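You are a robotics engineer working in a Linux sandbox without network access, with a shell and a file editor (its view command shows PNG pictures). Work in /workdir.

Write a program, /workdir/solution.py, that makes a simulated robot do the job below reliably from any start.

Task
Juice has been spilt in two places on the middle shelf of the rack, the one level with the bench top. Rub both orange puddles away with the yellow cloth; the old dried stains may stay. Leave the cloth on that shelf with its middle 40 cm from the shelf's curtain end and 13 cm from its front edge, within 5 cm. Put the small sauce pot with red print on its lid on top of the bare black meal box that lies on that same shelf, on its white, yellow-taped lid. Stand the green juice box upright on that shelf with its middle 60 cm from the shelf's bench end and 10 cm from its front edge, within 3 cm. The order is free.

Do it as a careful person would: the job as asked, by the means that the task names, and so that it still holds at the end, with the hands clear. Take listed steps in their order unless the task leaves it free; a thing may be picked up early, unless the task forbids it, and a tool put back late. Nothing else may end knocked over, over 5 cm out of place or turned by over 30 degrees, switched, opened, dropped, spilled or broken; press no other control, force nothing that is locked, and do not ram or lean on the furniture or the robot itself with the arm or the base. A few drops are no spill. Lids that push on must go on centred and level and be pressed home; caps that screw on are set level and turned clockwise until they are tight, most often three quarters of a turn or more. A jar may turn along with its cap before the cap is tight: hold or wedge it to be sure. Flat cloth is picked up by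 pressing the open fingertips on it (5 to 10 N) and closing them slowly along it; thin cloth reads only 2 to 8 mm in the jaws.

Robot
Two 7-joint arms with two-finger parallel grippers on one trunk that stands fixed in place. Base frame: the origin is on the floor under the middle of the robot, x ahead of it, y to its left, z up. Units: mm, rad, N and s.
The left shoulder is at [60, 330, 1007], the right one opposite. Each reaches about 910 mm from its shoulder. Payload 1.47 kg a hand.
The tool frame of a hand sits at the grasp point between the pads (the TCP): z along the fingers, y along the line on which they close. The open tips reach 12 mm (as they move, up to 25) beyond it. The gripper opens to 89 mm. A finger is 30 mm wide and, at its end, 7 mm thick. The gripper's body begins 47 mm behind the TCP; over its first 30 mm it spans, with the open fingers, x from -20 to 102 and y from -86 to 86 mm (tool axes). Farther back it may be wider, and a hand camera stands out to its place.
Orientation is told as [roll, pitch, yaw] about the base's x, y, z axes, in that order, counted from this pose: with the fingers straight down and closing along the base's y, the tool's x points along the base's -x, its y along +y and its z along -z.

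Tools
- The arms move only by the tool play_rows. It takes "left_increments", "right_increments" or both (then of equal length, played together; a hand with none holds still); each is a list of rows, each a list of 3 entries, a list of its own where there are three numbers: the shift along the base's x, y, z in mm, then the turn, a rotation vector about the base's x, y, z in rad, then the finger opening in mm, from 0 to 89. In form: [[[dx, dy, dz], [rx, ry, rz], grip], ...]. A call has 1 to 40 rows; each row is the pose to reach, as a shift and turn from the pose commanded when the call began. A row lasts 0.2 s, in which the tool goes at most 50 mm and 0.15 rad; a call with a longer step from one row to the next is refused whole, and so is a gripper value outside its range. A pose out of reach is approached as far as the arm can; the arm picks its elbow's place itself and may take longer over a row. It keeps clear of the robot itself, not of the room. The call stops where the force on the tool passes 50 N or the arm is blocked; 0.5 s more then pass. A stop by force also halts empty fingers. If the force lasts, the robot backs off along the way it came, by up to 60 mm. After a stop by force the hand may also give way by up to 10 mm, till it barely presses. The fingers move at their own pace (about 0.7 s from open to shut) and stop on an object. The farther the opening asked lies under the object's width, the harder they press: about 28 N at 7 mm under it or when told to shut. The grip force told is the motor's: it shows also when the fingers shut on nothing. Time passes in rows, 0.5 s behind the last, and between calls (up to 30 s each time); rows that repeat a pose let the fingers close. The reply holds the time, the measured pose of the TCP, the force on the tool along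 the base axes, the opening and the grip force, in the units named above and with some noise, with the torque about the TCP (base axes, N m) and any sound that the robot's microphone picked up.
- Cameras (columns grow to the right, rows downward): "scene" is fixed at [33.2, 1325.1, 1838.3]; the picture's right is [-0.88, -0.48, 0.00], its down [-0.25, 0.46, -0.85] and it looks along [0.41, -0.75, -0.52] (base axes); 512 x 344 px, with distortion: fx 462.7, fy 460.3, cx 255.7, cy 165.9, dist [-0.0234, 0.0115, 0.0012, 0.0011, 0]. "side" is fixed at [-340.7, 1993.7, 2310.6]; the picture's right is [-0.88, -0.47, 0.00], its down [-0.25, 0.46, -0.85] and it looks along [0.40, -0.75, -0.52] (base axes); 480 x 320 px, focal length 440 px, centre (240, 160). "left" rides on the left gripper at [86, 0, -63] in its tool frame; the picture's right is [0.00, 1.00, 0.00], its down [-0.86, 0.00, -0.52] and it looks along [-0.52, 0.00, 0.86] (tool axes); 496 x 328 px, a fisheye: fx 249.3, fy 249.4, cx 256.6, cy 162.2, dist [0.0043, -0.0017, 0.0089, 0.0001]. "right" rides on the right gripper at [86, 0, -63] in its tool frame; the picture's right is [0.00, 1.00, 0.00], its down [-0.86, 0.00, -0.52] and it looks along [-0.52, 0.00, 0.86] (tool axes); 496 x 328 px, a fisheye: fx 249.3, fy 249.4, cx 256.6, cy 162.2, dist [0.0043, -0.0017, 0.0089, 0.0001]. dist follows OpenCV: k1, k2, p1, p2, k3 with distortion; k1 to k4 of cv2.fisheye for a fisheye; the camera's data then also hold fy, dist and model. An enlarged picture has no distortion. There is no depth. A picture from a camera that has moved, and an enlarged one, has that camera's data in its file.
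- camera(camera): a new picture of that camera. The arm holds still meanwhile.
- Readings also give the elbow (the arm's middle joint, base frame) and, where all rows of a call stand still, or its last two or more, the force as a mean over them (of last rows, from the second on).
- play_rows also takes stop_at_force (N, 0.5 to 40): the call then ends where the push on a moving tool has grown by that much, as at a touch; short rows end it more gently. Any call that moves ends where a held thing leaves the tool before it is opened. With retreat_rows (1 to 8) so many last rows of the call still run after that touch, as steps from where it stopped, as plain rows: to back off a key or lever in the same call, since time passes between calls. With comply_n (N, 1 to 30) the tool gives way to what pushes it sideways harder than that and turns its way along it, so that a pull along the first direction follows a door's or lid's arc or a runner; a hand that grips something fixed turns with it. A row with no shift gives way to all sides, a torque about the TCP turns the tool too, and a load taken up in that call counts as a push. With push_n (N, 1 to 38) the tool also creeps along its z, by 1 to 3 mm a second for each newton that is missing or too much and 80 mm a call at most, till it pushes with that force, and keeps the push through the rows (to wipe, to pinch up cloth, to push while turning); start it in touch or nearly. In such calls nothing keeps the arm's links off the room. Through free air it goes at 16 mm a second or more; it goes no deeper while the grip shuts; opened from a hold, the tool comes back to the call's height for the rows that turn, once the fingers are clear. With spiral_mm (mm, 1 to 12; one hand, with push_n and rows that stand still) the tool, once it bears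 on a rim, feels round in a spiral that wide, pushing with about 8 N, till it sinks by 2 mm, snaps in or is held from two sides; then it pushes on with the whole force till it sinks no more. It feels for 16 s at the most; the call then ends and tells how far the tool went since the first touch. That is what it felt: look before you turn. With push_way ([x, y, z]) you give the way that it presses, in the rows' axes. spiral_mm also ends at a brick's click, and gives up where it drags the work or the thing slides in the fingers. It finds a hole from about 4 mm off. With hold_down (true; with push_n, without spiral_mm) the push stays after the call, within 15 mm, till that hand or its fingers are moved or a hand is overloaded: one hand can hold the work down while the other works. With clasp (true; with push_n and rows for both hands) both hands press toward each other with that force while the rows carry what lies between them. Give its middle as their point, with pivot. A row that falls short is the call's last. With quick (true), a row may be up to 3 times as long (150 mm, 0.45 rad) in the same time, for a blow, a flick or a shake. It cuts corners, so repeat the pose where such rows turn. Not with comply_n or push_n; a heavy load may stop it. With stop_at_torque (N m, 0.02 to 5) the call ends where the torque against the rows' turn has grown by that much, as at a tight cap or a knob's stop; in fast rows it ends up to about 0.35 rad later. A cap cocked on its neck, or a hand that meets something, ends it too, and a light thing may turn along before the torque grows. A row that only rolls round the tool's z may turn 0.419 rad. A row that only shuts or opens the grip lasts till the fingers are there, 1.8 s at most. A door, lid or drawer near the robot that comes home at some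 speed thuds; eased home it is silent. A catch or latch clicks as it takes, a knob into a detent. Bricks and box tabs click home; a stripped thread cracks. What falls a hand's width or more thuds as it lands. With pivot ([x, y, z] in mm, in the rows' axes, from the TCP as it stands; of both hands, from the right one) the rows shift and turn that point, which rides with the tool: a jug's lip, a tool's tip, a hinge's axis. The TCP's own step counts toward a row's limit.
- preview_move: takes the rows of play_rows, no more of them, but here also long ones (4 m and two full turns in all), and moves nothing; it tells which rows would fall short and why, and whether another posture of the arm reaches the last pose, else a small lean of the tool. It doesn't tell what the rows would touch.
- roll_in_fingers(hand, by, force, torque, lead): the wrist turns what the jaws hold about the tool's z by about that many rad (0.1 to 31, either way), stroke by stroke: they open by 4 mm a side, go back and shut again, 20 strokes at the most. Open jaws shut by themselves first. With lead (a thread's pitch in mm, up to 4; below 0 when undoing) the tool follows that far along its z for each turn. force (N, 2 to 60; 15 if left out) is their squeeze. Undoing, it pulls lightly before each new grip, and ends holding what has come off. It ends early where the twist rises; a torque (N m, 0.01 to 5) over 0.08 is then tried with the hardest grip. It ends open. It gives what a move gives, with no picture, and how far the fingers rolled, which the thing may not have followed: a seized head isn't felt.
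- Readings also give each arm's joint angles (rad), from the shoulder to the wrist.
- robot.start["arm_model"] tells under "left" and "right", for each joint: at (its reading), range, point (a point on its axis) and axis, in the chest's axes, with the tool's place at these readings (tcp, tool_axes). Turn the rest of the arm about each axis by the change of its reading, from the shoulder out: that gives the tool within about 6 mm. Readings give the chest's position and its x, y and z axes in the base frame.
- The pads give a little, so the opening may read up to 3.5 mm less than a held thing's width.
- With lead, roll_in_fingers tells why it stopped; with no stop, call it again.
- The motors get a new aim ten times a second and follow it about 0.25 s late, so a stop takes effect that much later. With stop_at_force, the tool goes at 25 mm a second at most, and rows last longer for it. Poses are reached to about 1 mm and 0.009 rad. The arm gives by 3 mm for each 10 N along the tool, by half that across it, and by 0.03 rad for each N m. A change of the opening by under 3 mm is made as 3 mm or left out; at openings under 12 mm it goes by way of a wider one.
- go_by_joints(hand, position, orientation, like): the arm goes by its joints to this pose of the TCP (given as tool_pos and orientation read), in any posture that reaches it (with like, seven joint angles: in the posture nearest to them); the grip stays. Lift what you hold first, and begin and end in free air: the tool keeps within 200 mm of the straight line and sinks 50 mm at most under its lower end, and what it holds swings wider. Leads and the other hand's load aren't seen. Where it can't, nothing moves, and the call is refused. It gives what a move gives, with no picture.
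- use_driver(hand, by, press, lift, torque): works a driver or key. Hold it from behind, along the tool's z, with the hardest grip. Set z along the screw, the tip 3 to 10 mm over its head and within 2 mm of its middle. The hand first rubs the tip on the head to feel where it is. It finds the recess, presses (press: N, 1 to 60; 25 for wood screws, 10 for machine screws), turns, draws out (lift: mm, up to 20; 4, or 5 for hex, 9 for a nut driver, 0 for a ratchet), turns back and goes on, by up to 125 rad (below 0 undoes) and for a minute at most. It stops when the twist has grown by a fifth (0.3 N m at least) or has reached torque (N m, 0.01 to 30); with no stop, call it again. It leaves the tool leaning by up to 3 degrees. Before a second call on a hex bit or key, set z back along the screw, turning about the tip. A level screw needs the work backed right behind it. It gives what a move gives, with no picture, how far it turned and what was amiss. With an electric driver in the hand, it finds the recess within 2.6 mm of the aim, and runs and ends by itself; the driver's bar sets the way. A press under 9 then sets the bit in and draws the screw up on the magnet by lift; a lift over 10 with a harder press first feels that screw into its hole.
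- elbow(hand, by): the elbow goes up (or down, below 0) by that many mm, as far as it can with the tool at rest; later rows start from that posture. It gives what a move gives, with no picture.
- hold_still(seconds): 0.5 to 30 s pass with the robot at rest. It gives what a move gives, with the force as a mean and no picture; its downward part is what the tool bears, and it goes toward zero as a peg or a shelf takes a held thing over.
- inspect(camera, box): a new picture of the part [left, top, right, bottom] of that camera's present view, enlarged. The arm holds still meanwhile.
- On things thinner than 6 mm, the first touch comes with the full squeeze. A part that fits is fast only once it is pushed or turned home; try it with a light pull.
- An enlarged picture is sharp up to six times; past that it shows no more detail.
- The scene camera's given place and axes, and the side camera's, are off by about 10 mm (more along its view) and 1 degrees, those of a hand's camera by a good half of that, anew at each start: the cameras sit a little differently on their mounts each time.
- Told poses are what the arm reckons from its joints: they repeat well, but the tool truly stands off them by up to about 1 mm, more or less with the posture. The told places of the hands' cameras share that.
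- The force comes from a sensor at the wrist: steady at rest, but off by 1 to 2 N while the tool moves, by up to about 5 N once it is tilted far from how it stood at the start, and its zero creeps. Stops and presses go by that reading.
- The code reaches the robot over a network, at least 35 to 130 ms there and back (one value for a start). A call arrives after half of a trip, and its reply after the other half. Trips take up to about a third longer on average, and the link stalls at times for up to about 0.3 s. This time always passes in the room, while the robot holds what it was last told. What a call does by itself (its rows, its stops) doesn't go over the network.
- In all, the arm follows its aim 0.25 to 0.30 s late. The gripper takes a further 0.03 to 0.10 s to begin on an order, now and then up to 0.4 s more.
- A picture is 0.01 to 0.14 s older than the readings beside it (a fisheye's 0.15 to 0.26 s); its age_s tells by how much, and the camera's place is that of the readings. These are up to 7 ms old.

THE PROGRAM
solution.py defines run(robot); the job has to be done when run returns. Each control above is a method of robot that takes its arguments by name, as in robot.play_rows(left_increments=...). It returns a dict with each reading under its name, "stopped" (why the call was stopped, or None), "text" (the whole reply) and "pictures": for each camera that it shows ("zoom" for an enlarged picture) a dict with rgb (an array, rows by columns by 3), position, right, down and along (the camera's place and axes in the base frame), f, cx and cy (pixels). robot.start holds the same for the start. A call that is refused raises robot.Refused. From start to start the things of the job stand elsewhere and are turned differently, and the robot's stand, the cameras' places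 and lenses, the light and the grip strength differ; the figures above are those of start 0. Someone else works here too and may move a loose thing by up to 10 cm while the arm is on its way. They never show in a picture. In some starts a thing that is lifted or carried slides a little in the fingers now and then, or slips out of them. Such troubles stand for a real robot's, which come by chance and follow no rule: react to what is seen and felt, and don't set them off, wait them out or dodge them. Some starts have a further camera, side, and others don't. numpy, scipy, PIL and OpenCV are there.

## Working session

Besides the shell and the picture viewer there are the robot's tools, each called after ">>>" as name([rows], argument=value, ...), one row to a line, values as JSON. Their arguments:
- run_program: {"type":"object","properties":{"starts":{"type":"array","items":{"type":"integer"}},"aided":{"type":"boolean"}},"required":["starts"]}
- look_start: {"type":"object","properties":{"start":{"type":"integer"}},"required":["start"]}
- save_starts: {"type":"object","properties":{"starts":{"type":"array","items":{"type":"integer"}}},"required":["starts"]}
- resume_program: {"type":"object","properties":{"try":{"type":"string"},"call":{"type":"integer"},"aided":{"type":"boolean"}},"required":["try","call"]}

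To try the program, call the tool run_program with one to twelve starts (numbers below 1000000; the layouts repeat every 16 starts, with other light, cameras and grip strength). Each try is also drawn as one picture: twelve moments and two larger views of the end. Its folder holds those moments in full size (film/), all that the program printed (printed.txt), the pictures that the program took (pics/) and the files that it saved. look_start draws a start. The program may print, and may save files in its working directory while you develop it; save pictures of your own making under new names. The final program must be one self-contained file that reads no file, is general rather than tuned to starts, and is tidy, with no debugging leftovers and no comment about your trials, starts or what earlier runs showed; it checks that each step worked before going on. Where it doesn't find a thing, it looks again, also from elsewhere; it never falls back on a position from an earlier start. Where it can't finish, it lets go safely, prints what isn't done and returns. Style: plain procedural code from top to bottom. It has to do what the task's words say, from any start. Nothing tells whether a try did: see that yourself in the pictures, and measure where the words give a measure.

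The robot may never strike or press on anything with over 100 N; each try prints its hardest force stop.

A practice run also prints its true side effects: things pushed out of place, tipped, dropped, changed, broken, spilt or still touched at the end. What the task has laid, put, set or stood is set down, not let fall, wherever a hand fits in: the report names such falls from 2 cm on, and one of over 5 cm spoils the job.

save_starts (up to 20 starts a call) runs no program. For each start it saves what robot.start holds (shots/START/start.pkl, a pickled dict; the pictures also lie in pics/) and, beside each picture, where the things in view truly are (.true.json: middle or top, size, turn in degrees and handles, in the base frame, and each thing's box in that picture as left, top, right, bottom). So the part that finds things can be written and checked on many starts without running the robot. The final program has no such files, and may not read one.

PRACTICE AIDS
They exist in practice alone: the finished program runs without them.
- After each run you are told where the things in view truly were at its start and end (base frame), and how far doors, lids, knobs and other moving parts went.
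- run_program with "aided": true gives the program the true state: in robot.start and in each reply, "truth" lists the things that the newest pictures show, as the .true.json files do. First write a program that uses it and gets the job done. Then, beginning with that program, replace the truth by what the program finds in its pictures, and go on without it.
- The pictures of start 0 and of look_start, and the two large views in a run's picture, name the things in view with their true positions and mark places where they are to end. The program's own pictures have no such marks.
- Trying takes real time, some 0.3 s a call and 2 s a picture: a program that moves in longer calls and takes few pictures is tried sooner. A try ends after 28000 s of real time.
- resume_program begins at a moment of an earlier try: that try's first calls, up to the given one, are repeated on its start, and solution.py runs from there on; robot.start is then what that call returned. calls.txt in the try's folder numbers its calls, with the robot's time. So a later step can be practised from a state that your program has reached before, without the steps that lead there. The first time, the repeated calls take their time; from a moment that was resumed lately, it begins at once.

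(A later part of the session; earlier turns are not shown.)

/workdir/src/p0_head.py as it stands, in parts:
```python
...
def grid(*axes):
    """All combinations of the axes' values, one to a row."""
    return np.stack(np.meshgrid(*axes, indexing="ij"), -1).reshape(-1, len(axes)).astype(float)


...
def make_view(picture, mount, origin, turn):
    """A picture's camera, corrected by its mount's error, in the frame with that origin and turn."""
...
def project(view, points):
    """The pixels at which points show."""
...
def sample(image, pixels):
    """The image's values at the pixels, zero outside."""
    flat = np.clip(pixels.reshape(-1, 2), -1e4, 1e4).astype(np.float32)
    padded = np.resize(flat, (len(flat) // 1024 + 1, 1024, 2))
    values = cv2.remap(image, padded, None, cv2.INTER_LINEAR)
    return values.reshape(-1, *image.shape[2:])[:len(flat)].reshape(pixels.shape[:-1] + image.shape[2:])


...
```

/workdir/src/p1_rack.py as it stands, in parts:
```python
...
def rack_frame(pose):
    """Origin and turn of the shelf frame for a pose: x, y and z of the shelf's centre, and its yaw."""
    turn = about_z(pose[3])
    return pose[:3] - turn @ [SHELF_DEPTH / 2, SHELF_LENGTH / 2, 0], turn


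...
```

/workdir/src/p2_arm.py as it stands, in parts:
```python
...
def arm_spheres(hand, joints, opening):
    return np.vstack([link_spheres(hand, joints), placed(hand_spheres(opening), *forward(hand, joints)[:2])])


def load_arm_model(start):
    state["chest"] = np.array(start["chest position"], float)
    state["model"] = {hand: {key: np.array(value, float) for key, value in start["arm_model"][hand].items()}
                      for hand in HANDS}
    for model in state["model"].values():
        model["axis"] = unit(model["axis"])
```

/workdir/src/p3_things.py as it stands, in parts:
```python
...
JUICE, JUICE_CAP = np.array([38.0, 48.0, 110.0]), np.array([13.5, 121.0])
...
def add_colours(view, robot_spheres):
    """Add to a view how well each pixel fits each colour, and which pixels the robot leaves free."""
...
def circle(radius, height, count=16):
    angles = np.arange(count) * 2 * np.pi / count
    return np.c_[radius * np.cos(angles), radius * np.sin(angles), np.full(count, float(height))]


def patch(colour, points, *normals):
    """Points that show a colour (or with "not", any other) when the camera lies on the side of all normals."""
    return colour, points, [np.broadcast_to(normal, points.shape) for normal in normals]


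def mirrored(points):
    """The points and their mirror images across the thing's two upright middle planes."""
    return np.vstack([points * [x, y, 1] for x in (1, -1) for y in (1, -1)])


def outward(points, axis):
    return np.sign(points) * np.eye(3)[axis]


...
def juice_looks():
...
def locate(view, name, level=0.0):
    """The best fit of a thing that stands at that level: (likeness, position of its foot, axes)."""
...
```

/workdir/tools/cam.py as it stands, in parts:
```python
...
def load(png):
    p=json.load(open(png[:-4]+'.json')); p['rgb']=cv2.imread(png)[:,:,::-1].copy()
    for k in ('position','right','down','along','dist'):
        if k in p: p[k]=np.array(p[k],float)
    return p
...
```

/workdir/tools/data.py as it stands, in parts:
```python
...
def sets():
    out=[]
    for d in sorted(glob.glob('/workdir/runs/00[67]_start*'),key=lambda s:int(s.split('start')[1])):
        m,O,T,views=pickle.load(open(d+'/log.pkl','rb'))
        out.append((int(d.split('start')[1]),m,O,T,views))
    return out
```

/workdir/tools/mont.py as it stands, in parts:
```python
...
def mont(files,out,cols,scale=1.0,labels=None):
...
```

```bash
cd /workdir && cat src/p2_arm.py src/p3_things.py
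```

```text
# ---------------------------------------------------------------- the arms' shape and kinematics

FINGERS_DOWN = np.diag([-1.0, 1.0, -1.0])


def tool_axes(yaw, pitch, roll=0.0, camera_ahead=True):
    """Fingers down, swung forward by pitch and sideways by roll, heading along yaw."""
    return (about_z(yaw) @ rotation([0, -pitch, 0]) @ rotation([roll, 0, 0])
            @ about_z(np.pi * camera_ahead) @ FINGERS_DOWN)


def tip_reach(opening):
    """How far the fingertips stand out beyond the TCP."""
    return np.sqrt(55.0 ** 2 - (opening / 2 - 9) ** 2) - 30


def hand_spheres(opening):
    """Spheres (x, y, z, radius in the tool frame) that cover the fingers, the gripper and its camera."""
    half, tip, shut = opening / 2, tip_reach(opening), 89 - opening
    finger = np.vstack([grid([-12.5, 0, 12.5], [half + 3.5], tip - np.array([3.5, 15, 28, 40]), [3.5]),
                        grid([-7, 7], [half + 8], tip - np.array([17, 32, 46]), [7]),
                        np.linspace([0, half + 14, tip - 50, 10], [0, 78 - 0.3 * shut, -72 + 0.3 * shut, 9], 4),
                        [[0, 62 - 0.15 * shut, -85 + 0.1 * shut, 9]]])
    return np.vstack([finger, finger * [1, -1, 1, 1],
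                      grid([-16, 16], [-45, -15, 15, 45], [-56], [8]), grid([0], [-29, 0, 29], [-74], [26]),
                      grid([0], [-22, 22], [-105], [32]), grid([0], [-13, 13], [-140], [38]),
                      grid([-48], [-20, 0, 20], [-98, -117], [13]), grid([0], [0], [-180, -220, -262], [44]),
                      [[55, 0, -120, 9], [72, 0, -108, 9], [95, 0, -87, 21]]])


def placed(spheres, position, axes):
    return np.c_[position + spheres[:, :3] @ axes.T, spheres[:, 3]]


def forward(hand, joints):
    """The TCP, the tool's axes, and a point and the axis of each joint."""
    model = state["model"][hand]
    turn, shift = state["turn"].T, (state["chest"] - state["origin"]) @ state["turn"]
    points, axes = np.empty((7, 3)), np.empty((7, 3))
    for k, (point, axis, angle) in enumerate(zip(model["point"], model["axis"], joints - model["at"])):
        points[k], axes[k] = turn @ point + shift, turn @ axis
        turn = turn @ rotation(axis * angle)
        shift = points[k] - turn @ point
    return turn @ model["tcp"] + shift, turn @ model["tool_axes"].T, points, axes


def inverse(hand, joints, position, axes, rounds=8):
    """The joints at a pose, reached by the least motion as the arm does it; None if it is out of reach."""
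    limits = state["model"][hand]["range"]
    for _ in range(rounds):
        tcp, tool, points, hinges = forward(hand, joints)
        error = np.append((position - tcp) / 300, cv2.Rodrigues(axes @ tool.T)[0])
        if np.abs(error).max() < 1e-3:
            return joints if np.all((joints > limits[:, 0] + 0.04) & (joints < limits[:, 1] - 0.04)) else None
        jacobian = np.vstack([np.cross(hinges, tcp - points).T / 300, hinges.T])
        step = jacobian.T @ np.linalg.solve(jacobian @ jacobian.T + 1e-4 * np.eye(6), error)
        joints = joints + step * min(1.0, 0.4 / np.abs(step).max())
    return None


def link_spheres(hand, joints):
    """Spheres that cover the arm from the shoulder to the wrist."""
    _, _, points, hinges = forward(hand, joints)
    shoulder, elbow, wrist = points[0], points[3], points[4]
    forearm = hinges[4] * np.sign(hinges[4] @ (elbow - wrist))
    housing = wrist + 0.6 * (points[6] - wrist - (points[6] - wrist) @ hinges[6] * hinges[6])
    centres = np.vstack([np.linspace(shoulder, elbow, 4), wrist + np.outer([250, 185, 120, 60], forearm),
                         wrist + np.outer([-25, 25], hinges[5]), housing])
    return np.c_[centres, [70, 70, 70, 75, 65, 60, 58, 55, 50, 50, 54]]


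def arm_spheres(hand, joints, opening):
    return np.vstack([link_spheres(hand, joints), placed(hand_spheres(opening), *forward(hand, joints)[:2])])


def load_arm_model(start):
    state["chest"] = np.array(start["chest position"], float)
    state["model"] = {hand: {key: np.array(value, float) for key, value in start["arm_model"][hand].items()}
                      for hand in HANDS}
    for model in state["model"].values():
        model["axis"] = unit(model["axis"])


# ---------------------------------------------------------------- finding the things

POT_RADIUS, POT_HEIGHT = 27.0, 32.0
MEAL_BOX = np.array([171.0, 110.0, 50.0])
JUICE, JUICE_CAP = np.array([38.0, 48.0, 110.0]), np.array([13.5, 121.0])
BAG = np.array([135.0, 205.0, 270.0])


def ramp(values, low, high):
    return np.float32(np.clip((values - low) / (high - low), 0, 1))


def paint_spheres(view, spheres, mask, grow):
    """Mark in the mask where the spheres show."""
    offsets = spheres[:, :3] - view["position"]
    distance = np.linalg.norm(offsets, axis=1)
    ahead = (offsets @ view["axes"][2] > 0.35 * distance) & (distance > spheres[:, 3] + 20)
    for sphere, sight in zip(spheres[ahead], offsets[ahead]):
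        across = unit(np.cross(sight, view["axes"][0]))
        ring = circle(sphere[3] + grow, 0, 12)[:, :2] @ [across, unit(np.cross(sight, across))]
        paint_hull(view, sphere[:3] + ring, mask)


def paint_hull(view, points, mask):
    """Mark in the mask where the hull of the points shows."""
    ahead = unit(points - view["position"]) @ view["axes"][2] > 0.1
    if ahead.sum() > 2:
        cv2.fillConvexPoly(mask, cv2.convexHull(np.int32(project(view, points[ahead]).round())), 1)


def add_colours(view, robot_spheres):
    """Add to a view how well each pixel fits each colour, and which pixels the robot leaves free."""
    hidden = np.uint8(~lens_mask(view))
    paint_spheres(view, robot_spheres, hidden, 5.0)
    view["free"] = np.float32(1 - hidden)
    rgb = cv2.GaussianBlur(view["rgb"].astype(np.float32), (0, 0), 0.9)
    logs = np.log(rgb + 4)
    tones = np.dstack([logs[..., 0] - logs[..., 1], logs[..., 1] - logs[..., 2], logs.mean(2)])
    pixels = project(view, grid(np.arange(10, SHELF_DEPTH, 10), np.arange(10, SHELF_LENGTH, 10), [0]))
    shelf = sample(tones, pixels)[sample(view["free"], pixels) > 0.99]
    grey = shelf[(np.abs(shelf[:, 0]) < 0.25) & (np.abs(shelf[:, 1] + 0.08) < 0.25)]
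    view["tones"] = tones - (np.median(grey, 0) if len(grey) > 30 else np.median(tones[hidden == 0], 0))
    warm, yellow, light = view["tones"].transpose(2, 0, 1)
    red = ramp(warm - 0.9 * np.maximum(yellow - 0.05, 0), 0.05, 0.2)
    green = ramp(-warm + 0.3 * np.minimum(yellow, 0.5), 0.15, 0.35) * ramp(yellow, -0.05, 0.1)
    amber = ramp(yellow, 0.45, 0.8) * ramp(warm - 0.085 * yellow, -0.04, 0.03) * ramp(yellow, 2.1, 1.8)
    view["colours"] = {
        "red": red, "green": green, "amber": amber,
        "print": red * ramp(light, -0.95, -0.55),
        "carton": np.maximum(green, red),
        "white": ramp(np.hypot(warm, 0.8 * (yellow - 0.05)), 0.2, 0.09) * ramp(light, -0.65, -0.3),
        "brown": ramp(warm, 0.07, 0.14) * ramp(yellow, 0.17, 0.27) * ramp(yellow, 0.8, 0.6),
        "cloth": ramp(yellow - 3.5 * np.abs(warm - 0.1), 0.9, 1.3)}
    return view


def circle(radius, height, count=16):
    angles = np.arange(count) * 2 * np.pi / count
    return np.c_[radius * np.cos(angles), radius * np.sin(angles), np.full(count, float(height))]


def patch(colour, points, *normals):
    """Points that show a colour (or with "not", any other) when the camera lies on the side of all normals."""
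    return colour, points, [np.broadcast_to(normal, points.shape) for normal in normals]


def mirrored(points):
    """The points and their mirror images across the thing's two upright middle planes."""
    return np.vstack([points * [x, y, 1] for x in (1, -1) for y in (1, -1)])


def outward(points, axis):
    return np.sign(points) * np.eye(3)[axis]


def pot_looks():
    wall = np.vstack([circle(19.5, 5), circle(20.5, 11)])
    return [patch("print", np.vstack([circle(2, 32, 4), circle(5, 32, 8)]), UP),
            patch("white", np.vstack([circle(15, 32), circle(22, 32)]), UP),
            patch("not red", circle(13, 32), UP),
            patch("red", wall, unit(wall * [1, 1, 0]) - 0.55 * UP)]


def meal_box_looks():
    lengthwise = np.linspace(4, 52, 7)
    ends, beyond = mirrored(grid([2, 6], [48, 52], [50])), mirrored(grid([2, 6], [58, 62], [50]))
    return [patch("amber", mirrored(grid([2, 6], lengthwise, [50])), UP),
            patch("amber", ends, UP),
            patch("not amber", mirrored(grid([12], lengthwise, [50])), UP),
            patch("not amber", beyond, UP, -outward(beyond, 1)),
            patch("white", mirrored(grid([22, 48, 72], [18, 38], [50])), UP)]


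def juice_looks():
    x, y, top = JUICE * [0.5, 0.5, 1]
    face = mirrored(grid([x], [y - 10, y - 3], [6, 20, 35, 50, 65, top - 6]))
    roof = mirrored(grid([3, x - 3], [y - 3], [top]))
    rim = np.vstack([mirrored(grid([x + 4], [4, 12, y - 3], [top])), mirrored(grid([3, 9, x - 3], [y + 4], [top]))])
    beside = mirrored(grid([x], [y + 4], [10, 35, 60, 85, top - 4]))
    behind = mirrored(grid([x + 4], [y], [10, 35, 60, 85, top - 4]))
    below = mirrored(grid([x], [4, 12, y - 3], [-5]))
    rim_side = (np.abs(rim) > [x, y, top]) * np.sign(rim)
    return [patch("amber", np.vstack([circle(4, 120, 4), circle(10, 120, 12)]), UP),
            patch("carton", face, outward(face, 0)),
            patch("green", roof, UP),
            patch("not carton", np.vstack([rim, beside, behind, below]),
                  np.vstack([0 * rim + UP, outward(beside, 0), outward(behind, 1), outward(below, 0)]),
                  np.vstack([-rim_side, -outward(beside, 1), -outward(behind, 0), 0 * below + UP]))]


def bag_looks():
    x, y, _ = BAG / 2
    face = mirrored(grid([x], [20, 60, y - 12], [8, 30, 60]))
    side = mirrored(grid([15, x - 15], [y], [8, 30, 60]))
    around = np.vstack([mirrored(grid([x + 6], [20, 60, y - 8], [0])), mirrored(grid([15, x - 15], [y + 6], [0]))])
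    beside = mirrored(grid([x], [y + 7], [8, 30, 60]))
    return [patch("brown", np.vstack([face, side]), np.vstack([outward(face, 0), outward(side, 1)])),
            patch("not brown", around, (np.abs(around) > [x, y, 1]) * np.sign(around)),
            patch("not brown", beside, outward(beside, 0), -outward(beside, 1))]


# For each thing: its looks, the colour that points to it, where on it that colour sits, and its turn of symmetry.
LOOKS = {"pot": (pot_looks(), "print", [0, 0, POT_HEIGHT], 0.0),
         "meal box": (meal_box_looks(), "amber", [0, 0, MEAL_BOX[2]], np.pi),
         "juice": (juice_looks(), "amber", [0, 0, JUICE_CAP[1]], np.pi),
         "bag": (bag_looks(), "brown", [0, 0, 20], np.pi)}


def likeness(view, name, positions, turns):
    """How well the thing in each of these poses agrees with the view, from 0 to 1."""
    eyes = np.einsum("nij,ni->nj", turns, view["position"] - positions)
    logs, patches = 0.0, LOOKS[name][0]
    for colour, points, normals in patches:
        pixels = project(view, positions[:, None] + points @ turns.transpose(0, 2, 1))
        sight = unit(eyes[:, None] - points)
        weight = sample(view["free"], pixels)
        for normal in normals:
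            weight = weight * ramp(np.sum(sight * normal, -1), 0.0, 0.15)
        value = sample(view["colours"][colour.split()[-1]], pixels)
        value = 1 - value if colour.startswith("not") else value
        doubt = 0.03 * len(points)
        unseen = 0.1 if patches[0][1] is points else 0.6
        logs = logs + np.log((np.sum(weight * value, 1) + doubt * unseen) / (np.sum(weight, 1) + doubt) + 0.01)
    return np.exp(logs / len(patches))


def yaw_turns(yaws):
    return Rotation.from_rotvec(np.outer(yaws, UP)).as_matrix()


def locate(view, name, level=0.0):
    """The best fit of a thing that stands at that level: (likeness, position of its foot, axes)."""
    _, colour, anchor, symmetry = LOOKS[name]
    step = 20.0 if name == "bag" else 5.0
    lines, columns = np.nonzero(view["colours"][colour] * view["free"] > 0.5)
    spots = on_level(view, np.c_[columns, lines], level + anchor[2])[:, :2]
    spots = spots[np.all((spots > -10) & (spots < [SHELF_DEPTH, SHELF_LENGTH]), 1)]
    spots = np.unique((spots / step).round(), axis=0) * step
    if not len(spots):
        return 0.0, None, None
    spots = spots[::len(spots) // 1500 + 1]
    yaws = np.arange(0, symmetry, np.pi / 16) if symmetry else [0.0]
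    poses = np.c_[np.repeat(spots, len(yaws), 0), np.tile(yaws, len(spots))]
    steps = np.array([step, step, np.pi / 16 * (symmetry > 0)])
    nudges = np.unique(grid(*[[-1, 0, 1]] * 3) * steps, axis=0)
    for scale in (0.8, 0.6, 0.4, 0.3, 0.2, 0.1, 0.0):
        positions, turns = np.c_[poses[:, :2], np.full(len(poses), level)], yaw_turns(poses[:, 2])
        scores = likeness(view, name, positions, turns)
        best = np.argsort(-scores)[:8]
        poses = (poses[best, None] + scale * nudges).reshape(-1, 3)
    return scores[best[0]], positions[best[0]], turns[best[0]]
```

```bash
cd /workdir && for f in tools/dev.py tools/data.py tools/t_rack.py tools/t_loc.py tools/lib.py tools/collect.py tools/pics.py; do echo "#### $f"; cat $f; done
```

```text
#### tools/dev.py
import glob,sys,numpy as np
sys.path.insert(0,'/workdir/tools')
np.set_printoptions(precision=2,suppress=True,linewidth=200)
for f in sorted(glob.glob('/workdir/src/p*.py')): exec(compile(open(f).read(),f,'exec'))
#### tools/data.py
import pickle,glob,numpy as np
def sets():
    out=[]
    for d in sorted(glob.glob('/workdir/runs/00[67]_start*'),key=lambda s:int(s.split('start')[1])):
        m,O,T,views=pickle.load(open(d+'/log.pkl','rb'))
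        out.append((int(d.split('start')[1]),m,O,T,views))
    return out
#### tools/t_rack.py
from dev import *
from data import sets
import time,pickle
res={}
for s,m,O,T,V in sets():
    t=time.time(); true=np.r_[O+[210,600,0],0]
    pics=[(h,p) for tag,h,r,p in V if tag=='start']
    p0,sc=search_rack(pics); t1=time.time()-t
    p1,mo,q1=fit_rack(pics,p0)
    pics=[(h,p) for tag,h,r,p in V if tag in('start','look','look2')]
    p2,mo,q2=fit_rack(pics,p1); res[s]=(p2,mo)
    k=[1,1,1,57.3]
    print(s,'%.1fs'%t1,(p0-true)*k,'%.2f'%sc,(p1-true)*k,'%.2f'%q1,(p2-true)*k,'%.2f'%q2,mo['right']*[1,1,1,57,57,57])
pickle.dump(res,open('/workdir/v/cal.pkl','wb'))
#### tools/t_loc.py
from dev import *
from data import sets
import pickle,time
cal=pickle.load(open('/workdir/v/cal.pkl','rb')); D=sets()
names={'pot':'chilli sauce pot','meal box':'taped box of rice','juice':'juice box','bag':None}
rows={}; tt={n:0 for n in names}
for s,m,O,T,V in D:
    state['origin'],state['turn']=org,turn=rack_frame(cal[s][0]); load_arm_model({'arm_model':m,'chest position':[0,0,1007]})
    for i,(tag,h,r,p) in enumerate(V[2:]):
        sph=np.vstack([arm_spheres(k,np.array(r[k+'_joint angles']),r[k+'_width']) for k in HANDS])
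        v=add_colours(make_view(p,cal[s][1][h],org,turn),sph)
        for n,tn in names.items():
            t=time.time(); sc,pos,R=locate(v,n); tt[n]+=time.time()-t
            if pos is None: continue
            true=(np.array(T[tn]['centre'])-org)@turn if tn else np.array([293,137.5,0])
            ty=np.radians(T[tn]['yaw'])-cal[s][0][3]+(np.pi/2 if n=='juice' else 0) if tn else 0
            dy=(np.arctan2(R[1,0],R[0,0])-ty+np.pi/2)%np.pi-np.pi/2 if n!='pot' else 0
            rows.setdefault((n,h,tag),[]).append([s,sc,*(pos-true)[:2],np.degrees(dy)])
print(tt)
for k in sorted(rows):
    a=np.array(rows[k]); ok=np.hypot(a[:,2],a[:,3])<15
    if ok.any(): print(k,'n',ok.sum(),'score',a[ok,1].min().round(2),np.median(a[ok,1]).round(2),'mean',a[ok,2:].mean(0),'max',np.abs(a[ok,2:]).max(0),'false',[(int(x[0]),round(float(x[1]),2)) for x in a[~ok] if x[1]>.5])
    else: print(k,'false',a[:,1].max())
#### tools/lib.py
import numpy as np, pickle, time
from scipy.spatial.transform import Rotation as Rot
from cam import *
np.set_printoptions(precision=2,suppress=True,linewidth=200)
R0=np.diag([-1.,1,-1])
def Rof(o): return Rot.from_euler('xyz',o).as_matrix()@R0
def ori(R): return Rot.from_matrix(R@R0).as_euler('xyz').tolist()
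def toolR(yaw,pitch,spin=np.pi):
    return Rot.from_euler('z',yaw).as_matrix()@Rot.from_euler('y',-pitch).as_matrix()@Rot.from_euler('z',spin).as_matrix()@R0
def fk(m,q):
    R=np.eye(3); t=np.array([0,0,1007.]); P=[];A=[]
    for p,a,d in zip(np.array(m['point']),np.array(m['axis']),np.array(q)-m['at']):
        P.append(R@p+t); A.append(R@a)
        Q=Rot.from_rotvec(a/np.linalg.norm(a)*d).as_matrix()
        t=t+R@(p-Q@p); R=R@Q
    return R@np.array(m['tcp'])+t, R@np.array(m['tool_axes']).T, np.array(P),np.array(A)
def ik(m,q,pos,R,it=60):
    q=np.array(q,float); lim=np.array(m['range'])
    for _ in range(it):
        p,Rc,P,A=fk(m,q)
        e=np.r_[(pos-p)/300,Rot.from_matrix(R@Rc.T).as_rotvec()]
        if np.abs(e).max()<1e-4: break
        J=np.vstack([np.cross(A,p-P).T/300,A.T])
        dq=J.T@np.linalg.solve(J@J.T+1e-4*np.eye(6),e)
        q=np.clip(q+dq*min(1,0.3/np.abs(dq).max()),lim[:,0],lim[:,1])
    return q,np.abs(e).max()
class S: pass
def init(robot):
    S.robot=robot; S.r=robot.start; S.grip={h:89 for h in ('left','right')}; S.log=[]
    S.model=robot.start.get('arm_model')
def pose(h): return np.array(S.r[h+'_tool_pos']),Rof(S.r[h+'_orientation'])
def show(h,tag=''):
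    r=S.r
    print(tag,'t',r['time'],h,r[h+'_tool_pos'],np.array(r[h+'_orientation']),'F',r[h+'_wrist_force'],'M',r[h+'_moment'],'w',r[h+'_width'],r[h+'_grasp_force'],'q',np.array(r[h+'_joint angles']),'el',r[h+'_elbow'],'STOP' if r['stopped'] else '',r['stopped'] or '')
    extra=[l for l in r['text'].split('\n') if not l.startswith(('left_','right_','chest','time','left joints','right joints'))]
    if extra: print('    ',extra)
def rows(h,rs,tag='',**kw):
    S.r=S.robot.play_rows(**{h+'_increments':rs},**kw); S.grip[h]=rs[-1][2]; S.log.append((h,rs,kw,S.r)); show(h,tag); return S.r
def path(h,pts,R=None,step=30,grip=None,tag='',**kw):
    p0,Ra=pose(h); g=S.grip[h] if grip is None else grip
    rv=Rot.from_matrix(R@Ra.T).as_rotvec() if R is not None else np.zeros(3)
    rs=[]; a=p0
    for k,b in enumerate(pts):
        b=np.array(b,float)
        n=max(1,int(np.ceil(np.linalg.norm(b-a)/step)),int(np.ceil(np.linalg.norm(rv)/0.12)) if k==0 else 1)
        for i in range(1,n+1):
            rs.append([(a+(b-a)*i/n-p0).tolist(),(rv*(i/n if k==0 else 1)).tolist(),g])
        a=b
    assert len(rs)<=40,len(rs)
    return rows(h,rs,tag,**kw)
def move(h,pos,R=None,**kw): return path(h,[pos],R,**kw)
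def joints(h,pos,R,like=None):
    kw={} if like is None else {'like':[float(v) for v in like]}
    S.r=S.robot.go_by_joints(hand=h,position=[float(v) for v in pos],orientation=ori(R),**kw); show(h,'joints'); return S.r
def pic(c): return S.robot.camera(camera=c)['pictures'][c]
def zoom(c,X,half):
    p=S.robot.start['pictures'][c] if c in('scene','side') and c in S.robot.start['pictures'] else pic(c)
    u,v=project(p,X); H,W=p['rgb'].shape[:2]
    return S.robot.inspect(camera=c,box=[int(max(0,u-half)),int(max(0,v-half*.67)),int(min(W,u+half)),int(min(H,v+half*.67))])['pictures']['zoom']
#### tools/collect.py
import sys; sys.path.insert(0,'/workdir/tools')
from lib import *
import lib
lib.show=lambda *a,**k: None
def run(robot):
    init(robot)
    m=S.model; out=[]
    T={t['name']:t for t in (robot.start['truth'] if isinstance(robot.start['truth'],list) else robot.start['truth']['things'])}
    c=T['middle rack shelf']['top']; O=np.array([c[0]-210,c[1]-600,909.])
    def snap(h,tag): out.append((tag,h,S.r,pic(h)))
    for h in ('left','right'): out.append(('start',h,{k:v for k,v in robot.start.items() if k!='pictures'},robot.start['pictures'][h]))
    for h,v in (('left',850),('right',250)):
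        P=O+[-30,v,220]; sh=np.array([60,330 if h=='left' else -330])
        yaw=0.5*np.arctan2(P[1]-sh[1],P[0]-sh[0]); R=toolR(yaw,0.9)
        q=ik(m[h],[0,-0.3,0,2.2,0,0.8,0],P,R)[0]
        joints(h,P,R,q); snap(h,'look')
    move('left',O+[-20,680,190],toolR(-0.2,0.85)); snap('left','look2')
    move('left',O+[60,790,130],toolR(0.,0.6)); snap('left','cloth')
    move('left',O+[-30,850,220],toolR(0.,0.9))
    move('right',O+[20,400,200],toolR(0.1,0.85)); snap('right','look2')
    move('right',O+[60,200,180],toolR(0.15,0.7)); snap('right','look3')
    move('right',O+[100,455,140],toolR(0.1,0.95)); snap('right','juice')
    pickle.dump((m,O,T,out),open('log.pkl','wb'))
#### tools/pics.py
import sys,glob,cv2,os
from mont import mont
run=sorted(glob.glob('runs/'+sys.argv[1]+'*'))[-1]
pat=sys.argv[2].split(','); cols=int(sys.argv[3]); sc=float(sys.argv[4])
fs=[f for f in sorted(glob.glob(run+'/pics/*.png')) if not os.path.basename(f).startswith('000') and any(p in os.path.basename(f) for p in pat)]
if len(sys.argv)>5: fs=eval('fs['+sys.argv[5]+']')
ims=[]
for f in fs:
    i=cv2.imread(f); ims.append(cv2.convertScaleAbs(i,alpha=min(2.5,100/i.mean())))
mont(ims,'v/a.png',cols,sc,[os.path.basename(f) for f in fs])
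```

View /workdir/start0/pics/000_scene.png

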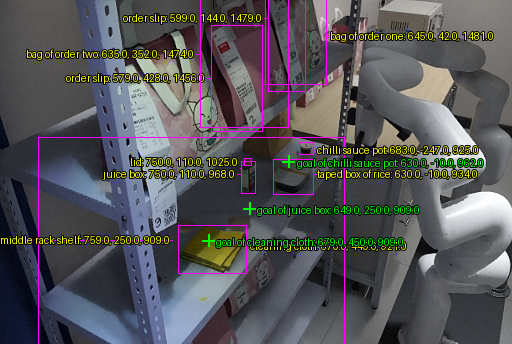

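```bash
cd /workdir && cat tools/mont.py && python3 tools/pics.py 006_start16 left,right 3 1.2 && ls runs/006_start16 runs/006_start16/pics
```

```text
import sys,cv2,numpy as np
def mont(files,out,cols,scale=1.0,labels=None):
    ims=[cv2.imread(f) if isinstance(f,str) else f for f in files]
    ims=[cv2.resize(i,None,fx=scale,fy=scale,interpolation=cv2.INTER_CUBIC) for i in ims]
    h=max(i.shape[0] for i in ims); w=max(i.shape[1] for i in ims)
    rows=(len(ims)+cols-1)//cols
    M=np.zeros((rows*h,cols*w,3),np.uint8)
    for k,i in enumerate(ims):
        r,c=divmod(k,cols); M[r*h:r*h+i.shape[0],c*w:c*w+i.shape[1]]=i
        l=labels[k] if labels else (files[k][-28:] if isinstance(files[k],str) else str(k))
        cv2.putText(M,l,(c*w+3,r*h+12),0,0.4,(0,255,0),1)
    cv2.imwrite(out,M)
if __name__=='__main__':
    mont(sys.argv[4:],sys.argv[1],int(sys.argv[2]),float(sys.argv[3]))
runs/006_start16:
calls.txt
film
film.png
log.pkl
pics
printed.txt
solution.py

runs/006_start16/pics:
000_left.json
000_left.png
000_right.json
000_right.png
000_scene.json
000_scene.png
000_side.json
000_side.png
002_left.json
002_left.png
005_right.json
005_right.png
007_left.json
007_left.png
009_left.json
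009_left.png
013_right.json
013_right.png
015_right.json
015_right.png
018_right.json
018_right.png
```

View /workdir/v/a.png

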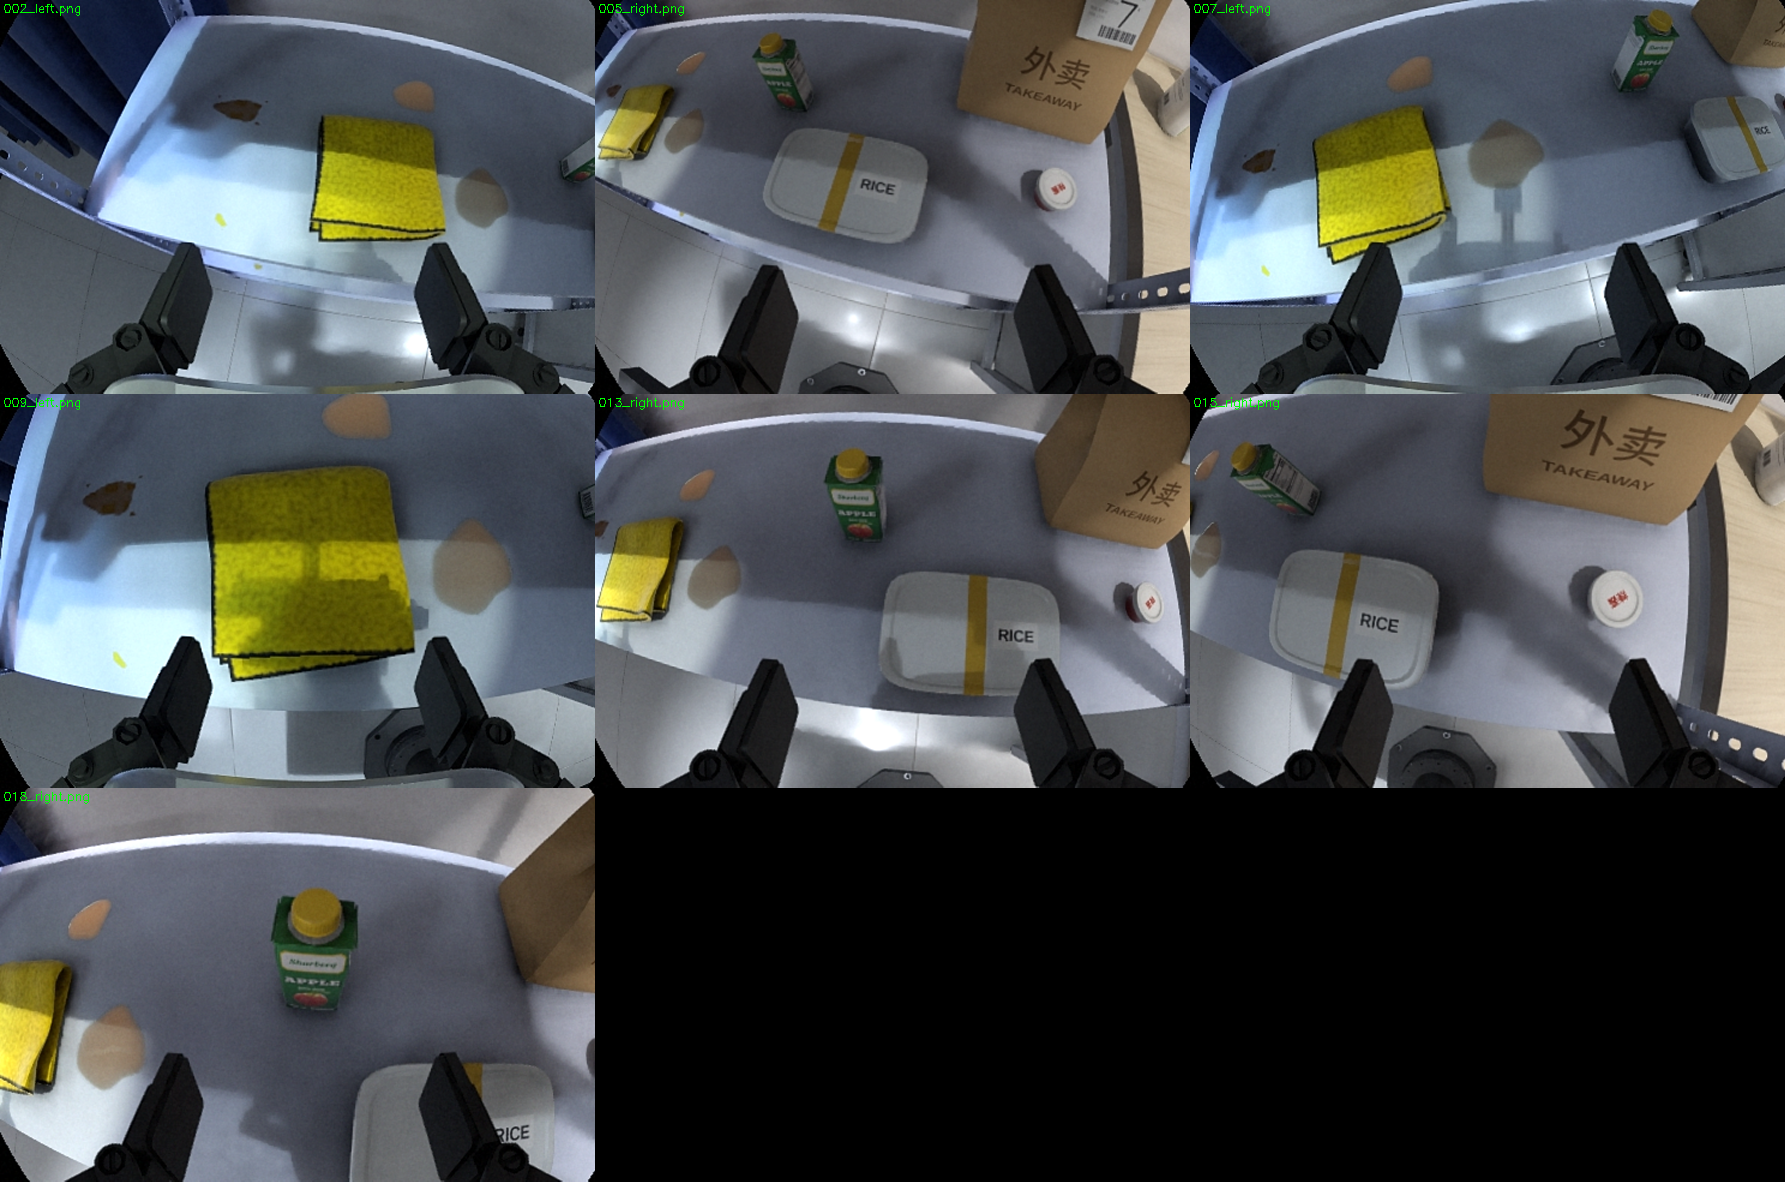

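```bash
cd /workdir && cat > tools/t_juice.py <<'EOF'
from dev import *
from data import sets
from mont import mont
import pickle
cal=pickle.load(open('/workdir/v/cal.pkl','rb')); D=sets()
acc={}
for s,m,O,T,V in D:
    state['origin'],state['turn']=org,turn=rack_frame(cal[s][0]); load_arm_model({'arm_model':m,'chest position':[0,0,1007]})
    c=(np.array(T['juice box']['centre'])-org)@turn; c[2]=0
    if s==16: print(T['juice box'],[t for n,t in T.items() if 'lid' in n])
    for i,(tag,h,r,p) in enumerate(V[2:]):
        sph=np.vstack([arm_spheres(k,np.array(r[k+'_joint angles']),r[k+'_width']) for k in HANDS])
        v=add_colours(make_view(p,cal[s][1][h],org,turn),sph)
        a=np.arange(-40,40,.5); z=np.arange(135,-15,-.5)
        A,Z=np.meshgrid(a,z); 
        faces={('right','juice','front'):np.dstack([-19+0*A,-A,Z]),('right','look2','front'):np.dstack([-19+0*A,-A,Z]),('right','look3','right'):np.dstack([A,-24+0*A,Z]),('left','look2','left'):np.dstack([-A,24+0*A,Z]),
          ('right','juice','top110'):np.dstack([Z-60,-A,110+0*A]),('right','juice','top121'):np.dstack([Z-60,-A,121+0*A]),('right','look3','top110'):np.dstack([Z-60,-A,110+0*A]),('right','look3','top121'):np.dstack([Z-60,-A,121+0*A]),('left','look2','top110'):np.dstack([Z-60,-A,110+0*A])}
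        for k,P in faces.items():
            if k[:2]==(h,tag):
                px=project(v,P+c); im=sample(v['rgb'].astype(np.float32),px); acc.setdefault(k,[]).append(im/im.mean()*90)
ims=[]
for k,l in acc.items():
    im=np.uint8(np.clip(np.median(l,0),0,255))[...,::-1].copy(); im=cv2.resize(im,None,fx=1.3,fy=1.3,interpolation=cv2.INTER_CUBIC); f=2.6
    if 'top' in k[2]: cv2.rectangle(im,(int(f*16),int(f*56)),(int(f*64),int(f*94)),(0,0,255)); cv2.circle(im,(int(f*40),int(f*75)),int(f*13.5),(255,0,0))
    else: w=24 if k[2]=='front' else 19; cv2.rectangle(im,(int(f*(40-w)),int(f*25)),(int(f*(40+w)),int(f*135)),(0,0,255))
    ims.append(im)
mont(ims,'/workdir/v/a.png',9,1,[' '.join(k) for k in acc])
EOF
cd tools && python3 t_juice.py
```

```text
{'name': 'juice box', 'centre': [750.0, 110.0, 968.0], 'size': [48.0, 38.0, 118.0], 'yaw': -90.0, 'tilt': 0, 'foot_top_z': [909.0, 1027.0]} []
```

View /workdir/v/a.png

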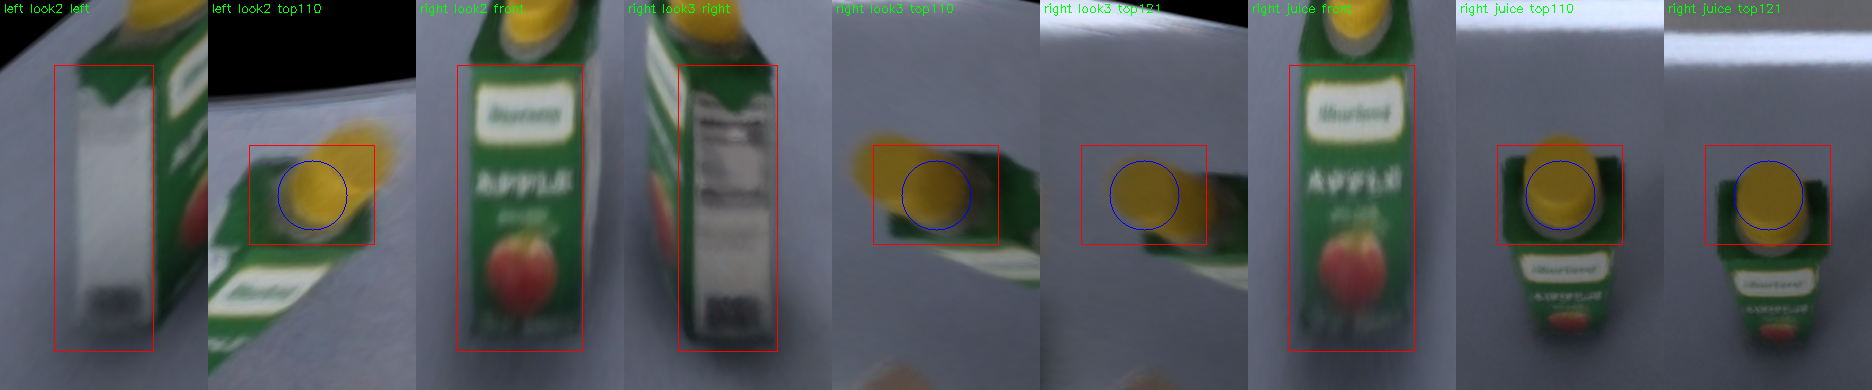

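```bash
cd /workdir && python3 - <<'EOF'
import re
s=open('src/p3_things.py').read()
s=s.replace('JUICE, JUICE_CAP = np.array([38.0, 48.0, 110.0]), np.array([13.5, 121.0])','JUICE, JUICE_CAP = np.array([34.0, 42.0, 105.0]), np.array([13.0, 118.0])')
a=s.index('def juice_looks'); b=s.index('def bag_looks')
s=s[:a]+'''def juice_looks():
    x, y, top = JUICE * [0.5, 0.5, 1]
    face = mirrored(grid([x], [y - 7, y - 3], [10, 22, 34, 46, 76, top - 3]))
    roof = mirrored(grid([x - 6, x - 3], [y - 6, y - 3], [top]))
    side = mirrored(grid([3, x - 5], [y], [30, 45, 60, 75]))
    rim = np.vstack([mirrored(grid([x + 3], [14, y - 3], [top])), mirrored(grid([3, 9, x - 3], [y + 4], [top]))])
    beside = mirrored(grid([x], [y + 3], [10, 30, 50, 70, 85]))
    below = mirrored(grid([x], [4, 12, y - 3], [-5]))
    rim_side = (np.abs(rim) > [x, y, top]) * np.sign(rim)
    return [patch("amber", np.vstack([circle(4, JUICE_CAP[1], 4), circle(10.5, JUICE_CAP[1], 12)]), UP),
            patch("carton", face, outward(face, 0)),
            patch("green", roof, UP),
            patch("not carton", np.vstack([side, beside, below]),
                  np.vstack([outward(side, 1), outward(beside, 0), outward(below, 0)])),
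            patch("not carton", rim, UP, -rim_side)]


'''+s[b:]
open('src/p3_things.py','w').write(s)
EOF
cat > tools/t_loc.py <<'EOF'
from dev import *
from data import sets
import pickle,time
cal=pickle.load(open('/workdir/v/cal.pkl','rb')); D=sets()
names={'pot':'chilli sauce pot','meal box':'taped box of rice','juice':'juice box','bag':None}
if len(sys.argv)>1: names={n:names[n] for n in sys.argv[1].split(',')}
rows={}; tt={n:0 for n in names}
for s,m,O,T,V in D:
    state['origin'],state['turn']=org,turn=rack_frame(cal[s][0]); load_arm_model({'arm_model':m,'chest position':[0,0,1007]})
    for i,(tag,h,r,p) in enumerate(V[2:]):
        sph=np.vstack([arm_spheres(k,np.array(r[k+'_joint angles']),r[k+'_width']) for k in HANDS])
        v=add_colours(make_view(p,cal[s][1][h],org,turn),sph)
        for n,tn in names.items():
            t=time.time(); sc,pos,R=locate(v,n); tt[n]+=time.time()-t
            if pos is None: continue
            true=(np.array(T[tn]['centre'])-org)@turn if tn else np.array([293,137.5,0])
            ty=np.radians(T[tn]['yaw'])-cal[s][0][3]+(np.pi/2 if n=='juice' else 0) if tn else 0
            dy=(np.arctan2(R[1,0],R[0,0])-ty+np.pi/2)%np.pi-np.pi/2 if n!='pot' else 0
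            rows.setdefault((n,h,tag),[]).append([s,sc,*(pos-true)[:2],np.degrees(dy)])
print(tt)
for k in sorted(rows):
    a=np.array(rows[k]); ok=np.hypot(a[:,2],a[:,3])<15
    if ok.any(): print(k,'n',ok.sum(),'score',a[ok,1].min().round(2),np.median(a[ok,1]).round(2),'mean',a[ok,2:].mean(0),'max',np.abs(a[ok,2:]).max(0),'false',[(int(x[0]),round(float(x[1]),2)) for x in a[~ok] if x[1]>.5])
    else: print(k,'false',a[:,1].max())
EOF
cd tools && python3 t_loc.py juice
```

```text
{'juice': 36.81066679954529}
('juice', 'left', 'cloth') false 0.5603098273277283
('juice', 'left', 'look') n 2 score 0.82 0.82 mean [ 0.86 -1.43 -2.91] max [1.25 2.45 3.55] false []
('juice', 'left', 'look2') n 16 score 0.86 0.88 mean [ 0.78 -3.8  -4.08] max [3.15 6.81 5.64] false []
('juice', 'right', 'juice') n 16 score 0.88 0.91 mean [ 2.28 -1.37  0.56] max [6.79 5.2  4.43] false []
('juice', 'right', 'look') n 16 score 0.85 0.88 mean [2.03 0.13 2.39] max [3.92 3.05 4.61] false []
('juice', 'right', 'look2') n 16 score 0.88 0.9 mean [ 0.97 -0.12  3.79] max [2.48 2.54 5.71] false []
('juice', 'right', 'look3') n 16 score 0.83 0.86 mean [3.65 1.73 1.62] max [6.25 7.05 2.36] false []
```

```bash
cd /workdir && cat > tools/t_ortho.py <<'EOF'
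from dev import *
from data import sets
from mont import mont
import pickle
cal=pickle.load(open('/workdir/v/cal.pkl','rb')); D=sets()
acc={}
for s,m,O,T,V in D:
    state['origin'],state['turn']=org,turn=rack_frame(cal[s][0]); load_arm_model({'arm_model':m,'chest position':[0,0,1007]})
    for i,(tag,h,r,p) in enumerate(V[2:]):
        if h!='right' or tag=='juice': continue
        v=make_view(p,cal[s][1][h],org,turn)
        U,W=np.meshgrid(np.arange(420,150,-1.),np.arange(330,-30,-1.),indexing='ij')
        im=sample(v['rgb'].astype(np.float32),project(v,np.dstack([U,W,0*U]))); acc.setdefault(tag,[]).append(im/im.mean()*90)
ims=[]
for k,l in acc.items():
    im=np.uint8(np.clip(np.median(l,0),0,255))[...,::-1].copy()
    cv2.rectangle(im,(330-240,420-361),(330-35,420-226),(0,0,255))
    ims.append(im)
mont(ims,'/workdir/v/a.png',3,1.6,list(acc))
print([ (n,t.get('centre',t.get('top')),t['size']) for n,t in T.items()])
EOF
cd tools && python3 t_ortho.py
```

```text
Traceback (most recent call last):
  File "/workdir/tools/t_ortho.py", line 20, in <module>
    print([ (n,t.get('centre',t.get('top')),t['size']) for n,t in T.items()])
                                            ~^^^^^^^^
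KeyError: 'size'
```

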